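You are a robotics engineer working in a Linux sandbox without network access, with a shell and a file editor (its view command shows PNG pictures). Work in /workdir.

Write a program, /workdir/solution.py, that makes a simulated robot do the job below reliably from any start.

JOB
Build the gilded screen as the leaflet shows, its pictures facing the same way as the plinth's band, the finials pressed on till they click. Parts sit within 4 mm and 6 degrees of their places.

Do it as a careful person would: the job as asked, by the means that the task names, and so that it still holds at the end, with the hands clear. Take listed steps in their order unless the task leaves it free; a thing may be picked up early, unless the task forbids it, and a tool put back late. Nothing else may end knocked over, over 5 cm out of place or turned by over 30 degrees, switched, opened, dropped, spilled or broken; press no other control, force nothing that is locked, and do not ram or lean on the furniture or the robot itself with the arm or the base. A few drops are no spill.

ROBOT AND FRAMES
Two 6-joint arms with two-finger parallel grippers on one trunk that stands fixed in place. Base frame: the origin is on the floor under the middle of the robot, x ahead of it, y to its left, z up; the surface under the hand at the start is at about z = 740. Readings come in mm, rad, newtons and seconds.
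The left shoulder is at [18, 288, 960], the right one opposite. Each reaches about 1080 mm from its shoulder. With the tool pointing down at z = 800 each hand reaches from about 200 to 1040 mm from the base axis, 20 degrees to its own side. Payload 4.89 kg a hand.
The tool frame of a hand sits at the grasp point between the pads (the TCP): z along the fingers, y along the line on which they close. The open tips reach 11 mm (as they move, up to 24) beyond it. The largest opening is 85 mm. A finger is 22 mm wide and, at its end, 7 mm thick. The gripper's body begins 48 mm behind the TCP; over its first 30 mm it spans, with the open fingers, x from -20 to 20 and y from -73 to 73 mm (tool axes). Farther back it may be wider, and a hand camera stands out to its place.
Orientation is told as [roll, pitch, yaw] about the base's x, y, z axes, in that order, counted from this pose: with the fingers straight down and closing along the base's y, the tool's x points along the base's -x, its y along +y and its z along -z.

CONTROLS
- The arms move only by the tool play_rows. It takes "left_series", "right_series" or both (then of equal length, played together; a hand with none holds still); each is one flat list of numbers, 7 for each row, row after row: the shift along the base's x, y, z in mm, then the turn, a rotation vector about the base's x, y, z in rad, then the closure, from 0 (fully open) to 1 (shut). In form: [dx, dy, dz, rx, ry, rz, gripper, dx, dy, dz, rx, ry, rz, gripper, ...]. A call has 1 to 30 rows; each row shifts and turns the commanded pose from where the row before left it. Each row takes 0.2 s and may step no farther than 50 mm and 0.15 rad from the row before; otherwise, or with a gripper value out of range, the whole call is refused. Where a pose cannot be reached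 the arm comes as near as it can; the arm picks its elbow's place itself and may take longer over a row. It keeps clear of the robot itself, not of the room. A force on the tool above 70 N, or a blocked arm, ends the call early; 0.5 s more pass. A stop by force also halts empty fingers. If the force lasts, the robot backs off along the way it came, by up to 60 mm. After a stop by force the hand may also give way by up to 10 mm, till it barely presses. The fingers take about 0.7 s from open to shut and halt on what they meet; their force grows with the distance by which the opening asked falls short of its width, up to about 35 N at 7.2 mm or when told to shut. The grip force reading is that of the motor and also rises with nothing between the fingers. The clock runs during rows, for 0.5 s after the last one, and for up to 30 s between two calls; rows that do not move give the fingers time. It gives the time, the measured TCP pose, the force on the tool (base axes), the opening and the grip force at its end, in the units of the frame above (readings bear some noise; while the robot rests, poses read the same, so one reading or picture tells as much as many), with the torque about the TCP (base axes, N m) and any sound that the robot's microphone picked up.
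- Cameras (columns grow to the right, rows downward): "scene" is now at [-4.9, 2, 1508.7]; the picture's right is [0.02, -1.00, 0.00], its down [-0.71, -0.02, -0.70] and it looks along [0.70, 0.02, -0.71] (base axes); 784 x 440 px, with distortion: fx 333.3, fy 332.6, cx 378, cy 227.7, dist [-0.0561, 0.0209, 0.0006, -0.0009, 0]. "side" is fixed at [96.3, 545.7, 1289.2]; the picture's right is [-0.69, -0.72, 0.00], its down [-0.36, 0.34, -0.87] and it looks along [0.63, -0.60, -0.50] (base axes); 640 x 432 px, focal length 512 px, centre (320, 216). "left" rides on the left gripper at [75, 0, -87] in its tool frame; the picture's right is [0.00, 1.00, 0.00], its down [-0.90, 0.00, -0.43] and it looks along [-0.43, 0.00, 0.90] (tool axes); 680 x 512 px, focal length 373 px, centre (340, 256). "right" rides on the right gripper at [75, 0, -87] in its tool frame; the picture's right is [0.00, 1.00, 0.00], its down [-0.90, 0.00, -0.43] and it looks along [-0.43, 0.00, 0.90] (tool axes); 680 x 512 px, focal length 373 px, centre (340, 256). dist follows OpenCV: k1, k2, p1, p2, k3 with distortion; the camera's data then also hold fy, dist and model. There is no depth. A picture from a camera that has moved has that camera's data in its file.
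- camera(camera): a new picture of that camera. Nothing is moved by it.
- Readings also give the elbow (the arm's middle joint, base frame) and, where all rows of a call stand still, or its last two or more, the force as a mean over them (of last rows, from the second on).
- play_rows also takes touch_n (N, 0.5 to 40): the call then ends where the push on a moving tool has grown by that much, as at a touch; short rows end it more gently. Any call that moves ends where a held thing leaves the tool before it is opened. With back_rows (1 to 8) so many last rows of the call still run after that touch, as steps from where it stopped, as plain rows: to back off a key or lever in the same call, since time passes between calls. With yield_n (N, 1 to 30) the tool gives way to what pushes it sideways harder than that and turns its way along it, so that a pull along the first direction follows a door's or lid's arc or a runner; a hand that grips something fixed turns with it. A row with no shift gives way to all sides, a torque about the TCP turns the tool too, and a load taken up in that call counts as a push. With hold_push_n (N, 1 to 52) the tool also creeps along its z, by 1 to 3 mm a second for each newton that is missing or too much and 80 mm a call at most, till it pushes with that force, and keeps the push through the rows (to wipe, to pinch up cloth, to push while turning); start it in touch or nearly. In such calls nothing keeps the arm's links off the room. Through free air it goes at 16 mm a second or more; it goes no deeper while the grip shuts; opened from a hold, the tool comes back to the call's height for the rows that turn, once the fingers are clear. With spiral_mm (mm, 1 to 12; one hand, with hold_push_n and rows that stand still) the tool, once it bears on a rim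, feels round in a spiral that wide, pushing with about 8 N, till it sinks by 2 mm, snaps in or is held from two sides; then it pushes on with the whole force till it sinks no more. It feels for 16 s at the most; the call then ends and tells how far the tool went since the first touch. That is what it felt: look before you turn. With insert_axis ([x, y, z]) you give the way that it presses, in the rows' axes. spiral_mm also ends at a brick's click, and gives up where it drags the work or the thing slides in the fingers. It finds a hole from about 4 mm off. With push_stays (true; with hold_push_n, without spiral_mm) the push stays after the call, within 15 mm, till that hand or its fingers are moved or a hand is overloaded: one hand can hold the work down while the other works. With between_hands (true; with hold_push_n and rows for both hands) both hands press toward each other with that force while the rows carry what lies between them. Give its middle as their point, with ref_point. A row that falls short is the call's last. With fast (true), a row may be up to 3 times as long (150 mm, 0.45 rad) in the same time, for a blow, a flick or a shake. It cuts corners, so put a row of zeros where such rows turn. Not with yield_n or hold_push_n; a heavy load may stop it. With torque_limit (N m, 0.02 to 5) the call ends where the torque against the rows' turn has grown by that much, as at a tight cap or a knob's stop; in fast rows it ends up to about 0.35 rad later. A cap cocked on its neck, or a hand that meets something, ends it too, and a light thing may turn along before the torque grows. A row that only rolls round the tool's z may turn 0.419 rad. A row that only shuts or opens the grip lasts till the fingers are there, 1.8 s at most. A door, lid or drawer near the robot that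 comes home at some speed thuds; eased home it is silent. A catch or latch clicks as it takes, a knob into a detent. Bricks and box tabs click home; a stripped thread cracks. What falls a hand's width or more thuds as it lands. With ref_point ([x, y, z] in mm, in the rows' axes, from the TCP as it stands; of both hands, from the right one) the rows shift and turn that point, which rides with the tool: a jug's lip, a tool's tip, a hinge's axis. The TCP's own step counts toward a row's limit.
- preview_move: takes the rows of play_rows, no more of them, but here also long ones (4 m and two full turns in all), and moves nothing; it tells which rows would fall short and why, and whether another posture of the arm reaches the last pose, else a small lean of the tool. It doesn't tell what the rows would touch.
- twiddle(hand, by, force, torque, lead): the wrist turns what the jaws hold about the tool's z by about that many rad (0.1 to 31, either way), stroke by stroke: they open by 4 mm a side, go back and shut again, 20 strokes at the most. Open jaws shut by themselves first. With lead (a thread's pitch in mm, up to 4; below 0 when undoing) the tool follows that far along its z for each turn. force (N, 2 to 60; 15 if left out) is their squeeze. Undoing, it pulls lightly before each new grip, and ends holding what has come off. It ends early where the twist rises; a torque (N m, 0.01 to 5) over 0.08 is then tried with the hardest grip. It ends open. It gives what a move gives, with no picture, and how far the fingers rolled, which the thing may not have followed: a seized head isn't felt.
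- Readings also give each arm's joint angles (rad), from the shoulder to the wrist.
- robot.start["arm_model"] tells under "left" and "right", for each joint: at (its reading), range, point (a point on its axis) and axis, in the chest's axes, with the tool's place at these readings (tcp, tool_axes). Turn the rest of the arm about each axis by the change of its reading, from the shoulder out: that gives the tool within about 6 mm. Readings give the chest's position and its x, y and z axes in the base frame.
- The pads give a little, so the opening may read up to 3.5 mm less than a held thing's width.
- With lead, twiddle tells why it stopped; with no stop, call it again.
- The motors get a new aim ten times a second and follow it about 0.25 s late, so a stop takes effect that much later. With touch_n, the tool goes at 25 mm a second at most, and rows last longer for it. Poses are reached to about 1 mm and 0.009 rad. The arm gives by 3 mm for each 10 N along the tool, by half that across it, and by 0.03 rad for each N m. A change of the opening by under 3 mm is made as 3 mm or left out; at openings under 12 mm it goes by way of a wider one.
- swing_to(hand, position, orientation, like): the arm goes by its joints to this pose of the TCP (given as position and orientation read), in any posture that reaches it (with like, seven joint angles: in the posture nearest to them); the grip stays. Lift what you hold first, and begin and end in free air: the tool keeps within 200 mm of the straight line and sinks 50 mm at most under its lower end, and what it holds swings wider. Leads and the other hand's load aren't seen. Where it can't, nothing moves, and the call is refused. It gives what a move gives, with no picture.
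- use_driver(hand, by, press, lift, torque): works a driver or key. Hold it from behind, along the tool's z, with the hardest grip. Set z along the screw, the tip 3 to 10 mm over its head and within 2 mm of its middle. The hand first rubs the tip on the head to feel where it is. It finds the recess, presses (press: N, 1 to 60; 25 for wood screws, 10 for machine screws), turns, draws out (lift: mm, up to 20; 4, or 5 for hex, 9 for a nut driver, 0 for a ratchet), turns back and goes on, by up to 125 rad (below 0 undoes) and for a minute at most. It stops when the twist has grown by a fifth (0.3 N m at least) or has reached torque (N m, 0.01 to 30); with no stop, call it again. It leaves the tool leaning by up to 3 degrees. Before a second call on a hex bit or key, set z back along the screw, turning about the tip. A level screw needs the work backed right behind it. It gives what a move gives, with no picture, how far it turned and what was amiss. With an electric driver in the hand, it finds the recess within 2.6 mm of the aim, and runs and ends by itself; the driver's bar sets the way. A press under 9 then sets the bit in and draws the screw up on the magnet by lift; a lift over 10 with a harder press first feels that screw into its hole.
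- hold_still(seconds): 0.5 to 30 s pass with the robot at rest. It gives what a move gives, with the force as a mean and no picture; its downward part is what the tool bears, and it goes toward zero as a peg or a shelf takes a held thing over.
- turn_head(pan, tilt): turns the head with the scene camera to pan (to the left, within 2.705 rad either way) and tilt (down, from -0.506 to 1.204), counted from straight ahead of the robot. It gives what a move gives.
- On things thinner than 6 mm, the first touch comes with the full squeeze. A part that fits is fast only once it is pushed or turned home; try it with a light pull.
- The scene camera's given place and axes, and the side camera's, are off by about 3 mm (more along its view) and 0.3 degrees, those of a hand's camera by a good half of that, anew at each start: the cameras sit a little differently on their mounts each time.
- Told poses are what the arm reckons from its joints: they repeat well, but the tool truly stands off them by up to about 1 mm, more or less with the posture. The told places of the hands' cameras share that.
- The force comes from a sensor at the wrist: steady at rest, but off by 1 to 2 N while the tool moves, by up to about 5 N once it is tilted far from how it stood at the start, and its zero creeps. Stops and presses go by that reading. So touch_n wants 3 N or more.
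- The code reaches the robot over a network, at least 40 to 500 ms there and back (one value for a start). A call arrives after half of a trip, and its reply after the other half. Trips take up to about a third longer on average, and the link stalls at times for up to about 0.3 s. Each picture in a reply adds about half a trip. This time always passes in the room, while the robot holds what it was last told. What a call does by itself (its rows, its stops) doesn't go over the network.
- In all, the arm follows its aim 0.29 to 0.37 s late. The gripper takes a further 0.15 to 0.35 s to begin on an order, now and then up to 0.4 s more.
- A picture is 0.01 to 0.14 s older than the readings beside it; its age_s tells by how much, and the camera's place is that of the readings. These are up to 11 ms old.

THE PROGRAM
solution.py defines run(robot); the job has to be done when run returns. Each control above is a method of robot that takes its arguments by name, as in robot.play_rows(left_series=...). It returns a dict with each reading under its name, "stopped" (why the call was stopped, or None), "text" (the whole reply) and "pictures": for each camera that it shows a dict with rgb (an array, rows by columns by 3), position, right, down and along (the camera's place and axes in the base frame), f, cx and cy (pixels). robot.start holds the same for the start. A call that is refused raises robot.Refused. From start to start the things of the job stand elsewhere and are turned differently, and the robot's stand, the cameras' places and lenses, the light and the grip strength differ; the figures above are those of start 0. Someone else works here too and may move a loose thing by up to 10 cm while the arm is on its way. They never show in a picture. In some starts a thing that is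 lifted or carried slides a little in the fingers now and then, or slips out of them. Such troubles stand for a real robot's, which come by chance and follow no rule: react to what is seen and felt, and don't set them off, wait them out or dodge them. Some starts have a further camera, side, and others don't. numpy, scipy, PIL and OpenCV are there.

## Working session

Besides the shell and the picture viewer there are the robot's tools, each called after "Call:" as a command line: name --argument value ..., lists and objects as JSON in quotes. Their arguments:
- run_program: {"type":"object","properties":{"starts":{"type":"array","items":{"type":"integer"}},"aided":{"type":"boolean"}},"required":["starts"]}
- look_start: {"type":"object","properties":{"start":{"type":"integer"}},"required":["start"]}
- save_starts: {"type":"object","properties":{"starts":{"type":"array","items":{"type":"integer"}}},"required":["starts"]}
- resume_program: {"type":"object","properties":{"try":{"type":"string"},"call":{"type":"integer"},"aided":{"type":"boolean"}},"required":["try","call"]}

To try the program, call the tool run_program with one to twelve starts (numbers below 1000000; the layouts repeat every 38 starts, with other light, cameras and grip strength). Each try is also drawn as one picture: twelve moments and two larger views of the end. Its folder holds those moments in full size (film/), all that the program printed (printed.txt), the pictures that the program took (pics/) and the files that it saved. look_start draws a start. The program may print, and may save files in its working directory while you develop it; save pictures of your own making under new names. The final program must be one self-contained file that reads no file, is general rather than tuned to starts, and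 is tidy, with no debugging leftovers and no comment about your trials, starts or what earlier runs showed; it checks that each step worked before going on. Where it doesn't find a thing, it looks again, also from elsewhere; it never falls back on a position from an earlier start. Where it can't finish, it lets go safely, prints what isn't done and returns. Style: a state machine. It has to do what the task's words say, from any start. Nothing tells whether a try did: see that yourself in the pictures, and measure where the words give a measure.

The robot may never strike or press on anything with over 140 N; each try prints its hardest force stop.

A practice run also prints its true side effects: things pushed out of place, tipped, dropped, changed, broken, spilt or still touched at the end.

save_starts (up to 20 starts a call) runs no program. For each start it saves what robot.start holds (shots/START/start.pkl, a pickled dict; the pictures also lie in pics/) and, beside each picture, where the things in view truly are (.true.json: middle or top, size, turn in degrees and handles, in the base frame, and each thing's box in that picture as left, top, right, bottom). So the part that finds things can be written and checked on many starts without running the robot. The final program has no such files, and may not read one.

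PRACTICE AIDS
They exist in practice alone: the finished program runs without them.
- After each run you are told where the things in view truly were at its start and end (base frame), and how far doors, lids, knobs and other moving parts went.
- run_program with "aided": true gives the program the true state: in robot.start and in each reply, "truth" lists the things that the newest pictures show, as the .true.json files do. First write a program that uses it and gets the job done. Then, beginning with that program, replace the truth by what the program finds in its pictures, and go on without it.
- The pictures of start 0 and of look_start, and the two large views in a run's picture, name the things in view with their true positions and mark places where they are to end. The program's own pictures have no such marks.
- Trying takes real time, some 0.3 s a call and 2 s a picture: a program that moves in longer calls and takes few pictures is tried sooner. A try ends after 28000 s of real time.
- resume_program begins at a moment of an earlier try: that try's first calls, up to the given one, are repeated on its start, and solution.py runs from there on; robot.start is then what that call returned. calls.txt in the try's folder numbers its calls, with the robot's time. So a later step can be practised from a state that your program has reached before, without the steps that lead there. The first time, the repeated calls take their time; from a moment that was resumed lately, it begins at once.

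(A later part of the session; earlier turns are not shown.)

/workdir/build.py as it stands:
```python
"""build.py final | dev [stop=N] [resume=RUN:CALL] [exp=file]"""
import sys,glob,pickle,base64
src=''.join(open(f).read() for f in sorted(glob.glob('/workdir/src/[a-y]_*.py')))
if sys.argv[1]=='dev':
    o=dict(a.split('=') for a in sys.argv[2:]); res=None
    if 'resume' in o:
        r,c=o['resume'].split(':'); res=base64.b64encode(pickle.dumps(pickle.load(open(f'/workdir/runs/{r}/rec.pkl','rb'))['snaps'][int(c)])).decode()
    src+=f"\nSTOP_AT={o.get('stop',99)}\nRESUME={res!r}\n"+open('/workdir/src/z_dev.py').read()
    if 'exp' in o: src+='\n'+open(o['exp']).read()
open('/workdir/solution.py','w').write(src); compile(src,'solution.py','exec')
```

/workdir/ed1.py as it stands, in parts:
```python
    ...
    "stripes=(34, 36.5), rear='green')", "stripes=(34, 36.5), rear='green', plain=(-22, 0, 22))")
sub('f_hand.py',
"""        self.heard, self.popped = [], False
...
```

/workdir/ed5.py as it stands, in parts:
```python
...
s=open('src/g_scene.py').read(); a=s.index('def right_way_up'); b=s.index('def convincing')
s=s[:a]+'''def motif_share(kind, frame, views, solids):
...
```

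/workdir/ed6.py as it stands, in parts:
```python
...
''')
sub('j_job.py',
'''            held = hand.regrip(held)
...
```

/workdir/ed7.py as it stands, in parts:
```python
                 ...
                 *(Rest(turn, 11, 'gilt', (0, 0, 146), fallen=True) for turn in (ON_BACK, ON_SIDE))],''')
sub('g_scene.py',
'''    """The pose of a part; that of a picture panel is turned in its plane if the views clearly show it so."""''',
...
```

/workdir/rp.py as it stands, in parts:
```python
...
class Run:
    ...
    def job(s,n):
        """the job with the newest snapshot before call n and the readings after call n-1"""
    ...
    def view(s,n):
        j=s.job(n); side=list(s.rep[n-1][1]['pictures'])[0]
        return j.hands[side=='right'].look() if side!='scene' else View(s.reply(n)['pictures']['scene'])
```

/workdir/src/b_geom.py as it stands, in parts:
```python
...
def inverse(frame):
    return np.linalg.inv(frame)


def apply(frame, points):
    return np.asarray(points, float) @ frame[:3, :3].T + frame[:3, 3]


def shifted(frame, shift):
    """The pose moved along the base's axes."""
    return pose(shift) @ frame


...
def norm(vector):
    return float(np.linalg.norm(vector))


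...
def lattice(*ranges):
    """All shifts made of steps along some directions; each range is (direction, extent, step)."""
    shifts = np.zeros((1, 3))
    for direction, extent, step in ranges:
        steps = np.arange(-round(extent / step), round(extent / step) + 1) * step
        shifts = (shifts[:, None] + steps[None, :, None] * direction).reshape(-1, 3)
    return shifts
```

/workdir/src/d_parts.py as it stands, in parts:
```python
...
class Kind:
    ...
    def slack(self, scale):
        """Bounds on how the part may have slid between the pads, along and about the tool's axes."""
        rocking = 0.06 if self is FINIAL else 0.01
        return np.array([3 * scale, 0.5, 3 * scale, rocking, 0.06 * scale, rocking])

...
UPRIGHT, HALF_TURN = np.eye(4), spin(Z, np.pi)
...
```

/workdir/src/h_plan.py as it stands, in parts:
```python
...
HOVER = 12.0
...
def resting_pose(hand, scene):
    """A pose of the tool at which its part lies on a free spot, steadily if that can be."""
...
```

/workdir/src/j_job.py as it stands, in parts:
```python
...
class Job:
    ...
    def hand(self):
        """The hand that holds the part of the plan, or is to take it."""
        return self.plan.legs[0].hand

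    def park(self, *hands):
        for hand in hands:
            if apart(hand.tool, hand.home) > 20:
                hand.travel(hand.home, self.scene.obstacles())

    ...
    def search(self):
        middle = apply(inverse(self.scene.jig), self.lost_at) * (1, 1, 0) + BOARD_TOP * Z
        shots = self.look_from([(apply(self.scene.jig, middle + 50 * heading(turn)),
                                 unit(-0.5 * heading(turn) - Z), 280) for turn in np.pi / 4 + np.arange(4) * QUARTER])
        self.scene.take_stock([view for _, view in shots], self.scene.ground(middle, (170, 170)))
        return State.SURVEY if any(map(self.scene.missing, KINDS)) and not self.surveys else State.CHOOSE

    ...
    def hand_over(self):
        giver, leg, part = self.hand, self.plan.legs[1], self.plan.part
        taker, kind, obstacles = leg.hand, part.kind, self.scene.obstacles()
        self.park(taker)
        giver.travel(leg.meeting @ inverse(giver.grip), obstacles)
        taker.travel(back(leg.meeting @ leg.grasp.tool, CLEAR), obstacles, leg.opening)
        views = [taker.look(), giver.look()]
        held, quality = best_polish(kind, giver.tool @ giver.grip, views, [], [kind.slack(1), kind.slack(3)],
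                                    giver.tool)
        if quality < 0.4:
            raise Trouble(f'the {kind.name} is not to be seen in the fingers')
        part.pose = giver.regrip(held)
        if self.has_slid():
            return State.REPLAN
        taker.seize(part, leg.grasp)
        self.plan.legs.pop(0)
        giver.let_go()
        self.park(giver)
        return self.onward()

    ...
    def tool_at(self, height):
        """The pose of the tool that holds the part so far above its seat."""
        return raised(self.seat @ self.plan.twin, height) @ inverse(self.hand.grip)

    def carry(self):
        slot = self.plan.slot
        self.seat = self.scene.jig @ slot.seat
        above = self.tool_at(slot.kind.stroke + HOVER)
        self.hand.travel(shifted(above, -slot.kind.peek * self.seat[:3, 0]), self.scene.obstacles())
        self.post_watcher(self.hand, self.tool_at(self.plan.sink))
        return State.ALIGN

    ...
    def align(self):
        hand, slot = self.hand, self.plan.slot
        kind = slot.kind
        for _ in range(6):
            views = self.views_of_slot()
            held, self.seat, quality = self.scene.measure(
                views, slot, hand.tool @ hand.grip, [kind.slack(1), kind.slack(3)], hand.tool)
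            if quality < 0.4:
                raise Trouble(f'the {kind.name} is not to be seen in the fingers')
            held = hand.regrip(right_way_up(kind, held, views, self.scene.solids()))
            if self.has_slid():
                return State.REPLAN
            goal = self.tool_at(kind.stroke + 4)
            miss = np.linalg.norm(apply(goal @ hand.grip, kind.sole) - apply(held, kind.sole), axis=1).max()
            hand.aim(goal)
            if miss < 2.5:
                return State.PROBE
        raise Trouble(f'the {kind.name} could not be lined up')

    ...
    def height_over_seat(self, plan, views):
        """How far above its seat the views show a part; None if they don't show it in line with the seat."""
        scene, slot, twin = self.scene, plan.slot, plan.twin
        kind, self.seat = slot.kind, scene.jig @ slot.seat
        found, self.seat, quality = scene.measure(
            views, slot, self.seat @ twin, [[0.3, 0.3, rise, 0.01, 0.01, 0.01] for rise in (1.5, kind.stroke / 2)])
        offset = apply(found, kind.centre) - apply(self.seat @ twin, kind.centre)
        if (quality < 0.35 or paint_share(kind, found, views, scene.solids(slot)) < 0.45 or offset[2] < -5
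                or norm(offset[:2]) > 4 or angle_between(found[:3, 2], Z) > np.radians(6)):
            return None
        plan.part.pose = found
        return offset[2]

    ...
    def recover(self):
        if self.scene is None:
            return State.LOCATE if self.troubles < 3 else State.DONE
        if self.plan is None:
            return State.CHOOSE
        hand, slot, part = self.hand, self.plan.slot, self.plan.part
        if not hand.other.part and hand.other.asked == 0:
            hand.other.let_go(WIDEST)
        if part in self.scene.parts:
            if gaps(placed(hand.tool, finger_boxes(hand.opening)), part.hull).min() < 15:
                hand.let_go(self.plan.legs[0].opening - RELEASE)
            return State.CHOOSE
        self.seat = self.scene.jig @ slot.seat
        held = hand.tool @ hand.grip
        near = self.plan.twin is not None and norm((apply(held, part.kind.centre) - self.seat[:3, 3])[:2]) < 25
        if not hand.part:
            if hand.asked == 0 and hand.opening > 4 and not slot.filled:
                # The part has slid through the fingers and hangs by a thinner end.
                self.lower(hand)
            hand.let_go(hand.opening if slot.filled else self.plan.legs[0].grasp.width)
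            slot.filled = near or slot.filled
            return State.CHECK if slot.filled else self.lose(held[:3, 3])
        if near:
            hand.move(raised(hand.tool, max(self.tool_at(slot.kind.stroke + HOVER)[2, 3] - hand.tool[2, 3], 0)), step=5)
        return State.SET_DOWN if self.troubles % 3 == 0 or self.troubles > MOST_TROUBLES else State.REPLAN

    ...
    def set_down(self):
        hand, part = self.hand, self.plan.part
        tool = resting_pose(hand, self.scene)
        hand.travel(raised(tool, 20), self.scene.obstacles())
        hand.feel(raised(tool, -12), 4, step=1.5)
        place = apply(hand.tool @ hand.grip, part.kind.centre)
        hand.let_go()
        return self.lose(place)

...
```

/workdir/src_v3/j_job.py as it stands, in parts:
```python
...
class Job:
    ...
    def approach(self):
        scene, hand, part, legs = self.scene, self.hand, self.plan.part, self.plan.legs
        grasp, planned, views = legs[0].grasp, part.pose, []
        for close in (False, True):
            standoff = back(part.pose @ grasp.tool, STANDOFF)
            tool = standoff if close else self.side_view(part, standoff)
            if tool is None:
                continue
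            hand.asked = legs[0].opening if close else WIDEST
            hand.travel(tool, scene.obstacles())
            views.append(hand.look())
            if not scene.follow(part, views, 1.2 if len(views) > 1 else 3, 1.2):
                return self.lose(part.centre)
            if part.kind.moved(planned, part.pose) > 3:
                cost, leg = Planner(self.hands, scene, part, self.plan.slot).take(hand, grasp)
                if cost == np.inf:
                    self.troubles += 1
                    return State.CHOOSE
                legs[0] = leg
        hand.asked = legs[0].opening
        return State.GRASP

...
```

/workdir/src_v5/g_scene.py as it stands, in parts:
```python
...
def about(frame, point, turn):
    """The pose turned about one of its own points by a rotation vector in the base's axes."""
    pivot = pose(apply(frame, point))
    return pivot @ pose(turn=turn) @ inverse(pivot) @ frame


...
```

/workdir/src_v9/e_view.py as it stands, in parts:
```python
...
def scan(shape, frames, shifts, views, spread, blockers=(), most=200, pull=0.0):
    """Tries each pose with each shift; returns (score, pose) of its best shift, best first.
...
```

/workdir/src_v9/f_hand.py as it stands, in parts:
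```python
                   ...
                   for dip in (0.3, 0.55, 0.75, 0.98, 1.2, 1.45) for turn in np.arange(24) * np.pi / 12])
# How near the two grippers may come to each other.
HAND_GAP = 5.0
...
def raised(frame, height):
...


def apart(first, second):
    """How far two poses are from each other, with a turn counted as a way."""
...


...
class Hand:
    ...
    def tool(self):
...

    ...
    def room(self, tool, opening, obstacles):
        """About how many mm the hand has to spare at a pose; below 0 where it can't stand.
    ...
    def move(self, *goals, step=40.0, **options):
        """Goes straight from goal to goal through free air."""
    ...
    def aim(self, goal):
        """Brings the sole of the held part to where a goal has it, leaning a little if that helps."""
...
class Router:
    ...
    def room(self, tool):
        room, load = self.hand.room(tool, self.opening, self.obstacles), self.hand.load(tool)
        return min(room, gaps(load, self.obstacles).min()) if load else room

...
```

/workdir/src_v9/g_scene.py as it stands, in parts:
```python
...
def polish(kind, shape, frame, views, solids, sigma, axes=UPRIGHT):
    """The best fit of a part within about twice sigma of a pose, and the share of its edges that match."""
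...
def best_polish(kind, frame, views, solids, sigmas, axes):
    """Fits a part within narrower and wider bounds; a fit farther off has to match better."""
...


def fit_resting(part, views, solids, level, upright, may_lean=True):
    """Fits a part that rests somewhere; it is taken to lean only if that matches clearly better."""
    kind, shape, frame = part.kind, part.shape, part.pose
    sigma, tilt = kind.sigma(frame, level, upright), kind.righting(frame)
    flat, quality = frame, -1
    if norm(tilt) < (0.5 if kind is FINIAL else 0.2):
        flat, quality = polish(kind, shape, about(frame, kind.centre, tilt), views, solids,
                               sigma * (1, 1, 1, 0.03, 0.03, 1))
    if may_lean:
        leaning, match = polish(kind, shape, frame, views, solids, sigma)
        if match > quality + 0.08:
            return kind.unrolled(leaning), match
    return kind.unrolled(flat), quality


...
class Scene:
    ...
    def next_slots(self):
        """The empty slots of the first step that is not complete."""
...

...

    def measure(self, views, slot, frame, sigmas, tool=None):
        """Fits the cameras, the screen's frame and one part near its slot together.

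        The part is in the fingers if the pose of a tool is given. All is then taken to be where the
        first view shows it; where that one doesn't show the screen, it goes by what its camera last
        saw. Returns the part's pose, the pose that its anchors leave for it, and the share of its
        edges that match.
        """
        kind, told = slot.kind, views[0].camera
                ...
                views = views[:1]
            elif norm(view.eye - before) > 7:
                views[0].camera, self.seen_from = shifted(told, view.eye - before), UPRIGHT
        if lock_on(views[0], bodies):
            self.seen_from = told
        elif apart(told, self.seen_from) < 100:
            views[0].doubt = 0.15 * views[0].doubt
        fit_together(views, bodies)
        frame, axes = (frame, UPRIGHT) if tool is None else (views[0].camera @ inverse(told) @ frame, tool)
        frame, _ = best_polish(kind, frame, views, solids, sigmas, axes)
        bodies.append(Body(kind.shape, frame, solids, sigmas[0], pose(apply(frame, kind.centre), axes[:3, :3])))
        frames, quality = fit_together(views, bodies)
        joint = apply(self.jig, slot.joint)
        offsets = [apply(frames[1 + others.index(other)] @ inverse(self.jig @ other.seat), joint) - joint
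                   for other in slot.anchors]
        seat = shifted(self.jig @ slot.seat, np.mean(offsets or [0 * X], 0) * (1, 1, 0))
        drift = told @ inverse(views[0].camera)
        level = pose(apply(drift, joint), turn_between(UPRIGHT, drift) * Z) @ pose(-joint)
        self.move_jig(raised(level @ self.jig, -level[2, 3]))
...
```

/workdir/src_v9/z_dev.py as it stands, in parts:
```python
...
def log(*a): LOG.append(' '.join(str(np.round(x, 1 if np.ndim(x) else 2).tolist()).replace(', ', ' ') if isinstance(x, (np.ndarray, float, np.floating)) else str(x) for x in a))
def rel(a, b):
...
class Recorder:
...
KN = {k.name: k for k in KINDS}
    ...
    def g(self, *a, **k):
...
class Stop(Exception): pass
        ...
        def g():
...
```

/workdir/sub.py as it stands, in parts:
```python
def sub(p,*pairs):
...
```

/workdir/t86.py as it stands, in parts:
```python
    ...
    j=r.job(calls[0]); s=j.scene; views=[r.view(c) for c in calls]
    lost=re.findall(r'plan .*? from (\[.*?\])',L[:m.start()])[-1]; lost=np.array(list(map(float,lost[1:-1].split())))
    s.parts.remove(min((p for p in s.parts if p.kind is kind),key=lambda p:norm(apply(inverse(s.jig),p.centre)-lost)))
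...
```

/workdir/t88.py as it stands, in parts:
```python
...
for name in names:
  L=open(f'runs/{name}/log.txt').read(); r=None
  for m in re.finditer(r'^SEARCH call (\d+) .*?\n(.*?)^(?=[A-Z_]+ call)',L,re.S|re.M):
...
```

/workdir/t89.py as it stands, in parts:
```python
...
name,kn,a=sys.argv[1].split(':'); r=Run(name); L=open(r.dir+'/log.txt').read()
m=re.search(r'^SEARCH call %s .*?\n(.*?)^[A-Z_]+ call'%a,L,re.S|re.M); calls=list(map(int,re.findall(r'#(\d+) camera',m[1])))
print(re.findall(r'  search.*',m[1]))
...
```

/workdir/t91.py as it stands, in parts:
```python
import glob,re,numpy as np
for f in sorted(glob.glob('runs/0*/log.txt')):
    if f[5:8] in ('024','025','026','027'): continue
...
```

```bash
cd /workdir && cp -r src src_v10 && cat > /tmp/e.py <<'EOF'
from sub import sub
sub('f_hand.py','''# How near the two grippers''','''# The room that is left under a carried part, which may slide down between the pads.
SLIDE = 20.0
# How near the two grippers''',
'''        room, load = self.hand.room(tool, self.opening, self.obstacles), self.hand.load(tool)
''','''        room = self.hand.room(tool, self.opening, self.obstacles)
        load = self.hand.load(tool) + self.hand.load(raised(tool, -SLIDE))
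''')
sub('g_scene.py','''def fit_resting(''','''def fit_held(kind, frame, views, solids, tool):
    """Fits a part between the pads of a tool; one that matches poorly may have slid or swung far."""
    near, quality = best_polish(kind, frame, views, solids, [kind.slack(1), kind.slack(3)], tool)
    if quality < 0.55:
        pads = apply(inverse(frame), tool[:3, 3])
        frames = [about(frame, pads, turn * tool[:3, 1]) for turn in np.arange(-0.6, 0.6, 2 / kind.radius)]
        rough = scan(kind.shape, frames, lattice((tool[:3, 0], 30, 2), (tool[:3, 2], 30, 2)), views, 1.5, solids)
        far, match = polish(kind, kind.shape, rough[0][1], views, solids, kind.slack(1), tool)
        if match > quality + 0.15:
            return far, match
    return near, quality


def fit_resting(''',
'''    def measure(self, views, slot, frame, sigmas, tool=None):''','''    def measure(self, views, slot, frame, tool=None):''',
'''        frame, axes = (frame, UPRIGHT) if tool is None else (views[0].camera @ inverse(told) @ frame, tool)
        frame, _ = best_polish(kind, frame, views, solids, sigmas, axes)
''','''        if tool is None:
            sigmas, axes = [[0.3, 0.3, rise, 0.01, 0.01, 0.01] for rise in (1.5, kind.stroke / 2)], UPRIGHT
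            frame, _ = best_polish(kind, frame, views, solids, sigmas, axes)
        else:
            sigmas, axes = [kind.slack(1)], tool
            frame, _ = fit_held(kind, views[0].camera @ inverse(told) @ frame, views, solids, tool)
''')
sub('j_job.py','''        held, quality = best_polish(kind, giver.tool @ giver.grip, views, [], [kind.slack(1), kind.slack(3)],
                                    giver.tool)
''','''        held, quality = fit_held(kind, giver.tool @ giver.grip, views, [], giver.tool)
''',
'''        above = self.tool_at(slot.kind.stroke + HOVER)
''','''        above = self.tool_at(slot.kind.stroke + HOVER + SLIDE)
''',
'''            held, self.seat, quality = self.scene.measure(
                views, slot, hand.tool @ hand.grip, [kind.slack(1), kind.slack(3)], hand.tool)
''','''            held, self.seat, quality = self.scene.measure(views, slot, hand.tool @ hand.grip, hand.tool)
''',
'''            hand.aim(goal)
''','''            if hand.tool[2, 3] > goal[2, 3] + HOVER:
                hand.move(self.tool_at(kind.stroke + HOVER + SLIDE), step=8)
            hand.aim(goal)
''',
'''        found, self.seat, quality = scene.measure(
            views, slot, self.seat @ twin, [[0.3, 0.3, rise, 0.01, 0.01, 0.01] for rise in (1.5, kind.stroke / 2)])
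''','''        found, self.seat, quality = scene.measure(views, slot, self.seat @ twin)
''',
'''                # The part has slid through the fingers and hangs by a thinner end.
''','''                # The part has slid through the fingers and hangs by a thinner end.
                self.park(hand.other)
''',
'''        tool = resting_pose(hand, self.scene)
''','''        tool = resting_pose(hand, self.scene)
        self.park(hand.other)
''')
EOF
PYTHONPATH=. python /tmp/e.py; cat > t92.py <<'EOF'
"""redo in-hand measurements with the wide search: RUN:call"""
from rp import *
import re
def redo(name,call,r=None):
    r=r or Run(name); L=open(r.dir+'/log.txt').read()
    m=re.search(r'^ALIGN call %s .*?\n(.*?)  measure (.*?)\n'%call,L,re.S|re.M); calls=list(map(int,re.findall(r'#(\d+) camera',m[1])))
    kn,y,legs=re.findall(r'  plan (.*?) (-?[\d.]+) cost .*? from \[.*?\] (\[.*\])',L[:m.start()])[-1]; kind=KN[kn]; side,w,_,p,z=eval(legs)[-1]
    j=r.job(calls[0]); s=j.scene; hand=j.hands[side=='right']; views=[r.view(c) for c in calls]
    slot=[x for x in s.next_slots() if x.kind is kind and abs(x.seat[1,3]-float(y))<1][0]
    lost=re.findall(r'plan .*? from (\[.*?\])',L[:m.start()])[-1]; lost=np.array(list(map(float,lost[1:-1].split())))
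    s.parts.remove(min((p for p in s.parts if p.kind is kind),key=lambda p:norm(apply(inverse(s.jig),p.centre)-lost)))
    above=raised(s.jig@slot.seat,kind.stroke+HOVER); above=shifted(above,-kind.peek*above[:3,0])
    gs=[g for g in kind.grasps if norm(g.tool[:3,3]-p)<.2 and norm(g.tool[:3,2]-z)<.02 and g.width==w]
    if not gs: return
    fr=min((hand.tool@inverse(g.tool) for g in gs),key=lambda f:min(apart(f,above@t) for t in kind.twins))
    t=time.time(); held,seat,q=s.measure(views,slot,fr,hand.tool)
    return kn,round(q,2),rel(fr,held).round(1),'%.1fs'%(time.time()-t),'was',m[2].split('off')[0],m[2].split('moved')[1].split('anchor')[0]
if ':' in sys.argv[1]:
    for spec in sys.argv[1:]: print(spec,*redo(*spec.split(':')))
else:
    half=int(sys.argv[1])
    for name in [f[5:-8] for f in sorted(glob.glob('runs/0*/log.txt')) if f[5:8] in sys.argv[2:]][half::2]:
        L=open(f'runs/{name}/log.txt').read(); r=Run(name)
        for call,q in re.findall(r'^ALIGN call (\d+) .*?\n(?:  [^m].*\n)*  measure \d q (\S+)',L,re.M):
            if float(q)<0.58:
                try: o=redo(name,call,r)
                except Exception as e: o=('ERR',repr(e))
                if o: print(name,call,*o,flush=True)
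EOF
export OMP_NUM_THREADS=1; python t92.py 028_start191:63 028_start191:68 028_start191:72 022_start124:358 023_start163:149 022_start148:61; (python t92.py 0 023 028 > /tmp/r0.txt &); python t92.py 1 023 028 > /tmp/r1.txt; sleep 20; cat /tmp/r0.txt /tmp/r1.txt
```

```text
028_start191:63 post 0.65 [  0.5  63.7 -11.6  28.7   0.3   0.3] 1.6s was 2 q 0.27   [-0.7 0.1 0.4 0.2 0.5 -0.1] 
028_start191:68 post 0.65 [  0.6  63.8 -11.4  28.8   0.3   0.5] 1.6s was 2 q 0.27   [-0.8 0.8 -0.2 0.7 0.4 0.0] 
028_start191:72 post 0.65 [  0.5  63.8 -11.4  28.8   0.3   0.5] 1.7s was 2 q 0.3   [2.8 2.4 -6.6 -0.9 -1.2 1.0] 
023_start123 269 rail 0.59 [-1.4  0.8 -1.9  0.3  0.   0.2] 1.3s was 2 q 0.53   [1.3 -1.3 -2.8 -0.8 0.5 0.2] 
023_start123 302 rail 0.57 [ 1.6  0.7 -0.5  0.3  0.   0.1] 1.4s was 2 q 0.57   [1.6 0.7 -0.5 0.3 0.0 0.1] 
023_start123 702 crest 0.54 [-1.6 -0.3 -0.8  0.   0.9 -1.9] 2.3s was 2 q 0.54   [-1.6 -0.3 -0.8 0.0 0.9 -1.9] 
023_start146 211 green panel 0.55 [ 0.2  0.7  0.8  0.5  0.1 -0.2] 1.8s was 2 q 0.55   [0.2 0.7 0.8 0.5 0.1 -0.2] 
023_start146 398 olive panel 0.57 [-0.1 -0.3  0.3  0.1  0.3  0.1] 1.9s was 2 q 0.57   [-0.1 -0.3 0.3 0.1 0.3 0.1] 
023_start146 551 finial 0.55 [-0.   0.4  0.5 -0.  -0.4 -0. ] 1.7s was 2 q 0.55   [-0.0 0.4 0.5 -0.0 -0.4 -0.0] 
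023_start146 608 crest 0.52 [ 0.8 -0.4  0.6 -0.  -1.3  0.2] 2.5s was 2 q 0.52   [0.8 -0.4 0.6 -0.0 -1.3 0.2] 
023_start154 282 rail 0.54 [ 0.   0.   0.9 -0.4  0.1  0.3] 1.6s was 2 q 0.54   [0.0 0.0 0.9 -0.4 0.1 0.3] 
023_start163 312 rail 0.53 [-0.1 -0.5  0.5 -0.1  0.5  0.7] 1.5s was 2 q 0.53   [0.1 0.5 0.5 0.1 -0.4 0.7] 
023_start168 475 beam 0.5 [ 2.   1.8 -0.2  0.   0.1  0.3] 3.2s was 2 q 0.5   [2.0 1.8 -0.2 0.0 0.1 0.3] 
028_start183 594 finial 0.52 [ 2.5  1.2  0.7  1.7  0.6 -0.7] 1.7s was 2 q 0.52   [2.5 1.2 0.7 1.7 0.6 -0.7] 
028_start183 729 crest 0.57 [ 0.1 -0.6  1.2  0.2  1.5  1.7] 2.3s was 2 q 0.57   [0.1 -0.6 1.2 0.2 1.5 1.7] 
028_start187 200 green panel 0.56 [-0.2  0.9  0.4  0.7  0.5  0.2] 1.7s was 2 q 0.56   [-0.2 0.9 0.4 0.7 0.5 0.2] 
028_start187 623 crest 0.53 [ 0.2  1.  -0.4 -0.6 -1.2 -0.6] 2.1s was 2 q 0.53   [0.2 1.0 -0.4 -0.6 -1.2 -0.6] 
028_start189 378 rail 0.57 [ 0.3  1.7 -0.9 -0.3 -0.6 -0.4] 1.7s was 2 q 0.57   [0.3 1.7 -0.9 -0.3 -0.6 -0.4] 
028_start191 63 post 0.65 [  0.5  63.7 -11.6  28.7   0.3   0.3] 1.6s was 2 q 0.27   [-0.7 0.1 0.4 0.2 0.5 -0.1] 
028_start191 68 post 0.65 [  0.6  63.8 -11.4  28.8   0.3   0.5] 1.7s was 2 q 0.27   [-0.8 0.8 -0.2 0.7 0.4 0.0] 
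028_start191 72 post 0.65 [  0.5  63.8 -11.4  28.8   0.3   0.5] 1.7s was 2 q 0.3   [2.8 2.4 -6.6 -0.9 -1.2 1.0] 
028_start191 325 rail 0.53 [ 0.3  0.6  1.   1.2  0.3 -0.1] 1.6s was 2 q 0.53   [0.3 0.6 1.0 1.2 0.3 -0.1] 
028_start191 358 rail 0.52 [-1.8 -0.5  1.5  0.1  0.7  0.4] 1.6s was 2 q 0.52   [-1.8 -0.5 1.5 0.1 0.7 0.4] 
028_start191 410 rail 0.56 [ 1.6 -0.3  2.2  0.3 -0.3  0.4] 1.6s was 2 q 0.56   [1.6 -0.3 2.2 0.3 -0.3 0.4] 
028_start193 259 rail 0.5 [ 0.1  0.2 -0.2  0.1 -0.1 -0.1] 1.5s was 2 q 0.54   [-0.0 -0.2 0.9 -0.7 -0.0 -0.2] 
028_start193 634 crest 0.56 [-0.5  0.4 -0.5 -0.  -0.3  1.8] 2.1s was 2 q 0.56   [-0.5 0.4 -0.5 -0.0 -0.3 1.8] 
023_start124 294 rail 0.56 [ 2.7  0.7  0.1 -0.  -0.1 -0.8] 1.6s was 2 q 0.54   [-2.1 -0.5 -0.8 -0.3 -1.0 0.0] 
023_start124 367 rail 0.5 [-0.2 -6.4  2.2 -0.5 -0.2 -0.1] 1.6s was 2 q 0.5   [0.2 6.4 2.2 0.6 0.2 -0.1] 
023_start160 277 green panel 0.55 [-0.9 -0.4 -6.6 -0.1  0.5  0.6] 1.6s was 2 q 0.55   [-0.9 -0.4 -6.6 -0.1 0.5 0.6] 
023_start160 305 rail 0.55 [ 0.2  4.   0.9 -0.3 -0.   0.5] 1.5s was 2 q 0.55   [0.2 4.0 0.9 -0.3 -0.0 0.5] 
023_start160 334 rail 0.55 [-1.4 -0.  -0.   1.   0.1  0. ] 1.6s was 2 q 0.55   [-1.4 -0.0 -0.0 1.0 0.1 0.0] 
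023_start160 364 rail 0.52 [ 1.1  2.8  0.9  0.4  0.  -0.9] 1.6s was 2 q 0.52   [1.1 2.8 0.9 0.4 0.0 -0.9] 
023_start169 495 finial 0.55 [ 1.  -0.4 -0.2  0.  -0.4 -0. ] 1.6s was 2 q 0.55   [1.0 -0.4 -0.2 0.0 -0.4 -0.0] 
023_start169 615 crest 0.54 [ 0.8 -0.9 -0.6 -0.4 -0.8 -0.7] 2.3s was 2 q 0.54   [0.8 -0.9 -0.6 -0.4 -0.8 -0.7] 
028_start184 333 rail 0.48 [-0.2  3.1 -0.7 -0.4 -0.4 -0.4] 1.6s was 2 q 0.48   [-0.2 3.1 -0.7 -0.4 -0.4 -0.4] 
028_start184 396 olive panel 0.56 [ 0.7 -1.1  0.1 -0.1 -0.2 -0.2] 1.8s was 2 q 0.56   [0.7 -1.1 0.1 -0.1 -0.2 -0.2] 
028_start184 485 finial 0.56 [-1.7  0.2 -2.9  0.1 -0.6  0. ] 1.4s was 2 q 0.56   [-1.7 0.2 -2.9 0.1 -0.6 0.0] 
028_start184 605 crest 0.53 [ 0.9 -0.1  0.7  0.1  0.2 -1.7] 2.4s was 2 q 0.53   [0.9 -0.1 0.7 0.1 0.2 -1.7] 
028_start186 517 finial 0.55 [ 0.9  0.1 -0.8  0.5 -1.5 -0.1] 1.5s was 2 q 0.55   [0.9 0.1 -0.8 0.5 -1.5 -0.1] 
028_start186 544 finial 0.55 [ 0.1  0.3 -0.2 -0.1 -0.3 -0. ] 1.8s was 2 q 0.55   [0.1 0.3 -0.2 -0.1 -0.3 -0.0] 
028_start186 694 crest 0.56 [ 0.3 -1.   2.  -0.   0.7 -1.6] 2.4s was 2 q 0.56   [0.3 -1.0 2.0 -0.0 0.7 -1.6] 
028_start188 60 post 0.57 [-0.6 -0.2 -0.6  0.2  0.3  0.9] 0.9s was 1 q 0.57   [0.6 0.2 -0.6 -0.2 -0.3 0.9] 
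028_start188 326 rail 0.56 [ 0.2  3.2  0.2  1.   0.4 -0.1] 1.3s was 2 q 0.56   [0.2 3.2 0.2 1.0 0.4 -0.1] 
028_start188 478 finial 0.56 [ 0.9 -0.7  1.3  0.4 -0.4  3.2] 1.3s was 2 q 0.56   [0.9 -0.7 1.3 0.4 -0.4 3.2] 
028_start188 538 finial 0.55 [-0.6  0.1  0.   0.3  0.8 -0.1] 1.6s was 2 q 0.55   [-0.6 0.1 0.0 0.3 0.8 -0.1] 
028_start194 263 rail 0.54 [ 1.5  3.2  0.2  0.3  0.  -0.2] 1.5s was 2 q 0.54   [-1.5 -3.2 0.2 -0.3 -0.0 -0.2] 
028_start194 293 rail 0.54 [-1.4  2.2  3.  -0.  -0.7  0.6] 1.6s was 2 q 0.54   [-1.4 2.2 3.0 -0.0 -0.7 0.6] 
028_start194 323 rail 0.49 [ 1.2 -2.   2.4 -0.8  0.1 -0.4] 1.6s was 2 q 0.49   [1.2 -2.0 2.4 -0.8 0.1 -0.4] 
028_start194 356 lily panel 0.54 [-0.3 -0.8 -1.  -0.   0.3  0.2] 1.7s was 2 q 0.54   [-0.3 -0.8 -1.0 -0.0 0.3 0.2] Traceback (most recent call last):
  File "/workdir/t92.py", line 19, in <module>
    for spec in sys.argv[1:]: print(spec,*redo(*spec.split(':')))
                              ~~~~~^^^^^^^^^^^^^^^^^^^^^^^^^^^^^^
TypeError: Value after * must be an iterable, not NoneType
```

```bash
cd /workdir && python build.py dev
```

```text
(no output)
```

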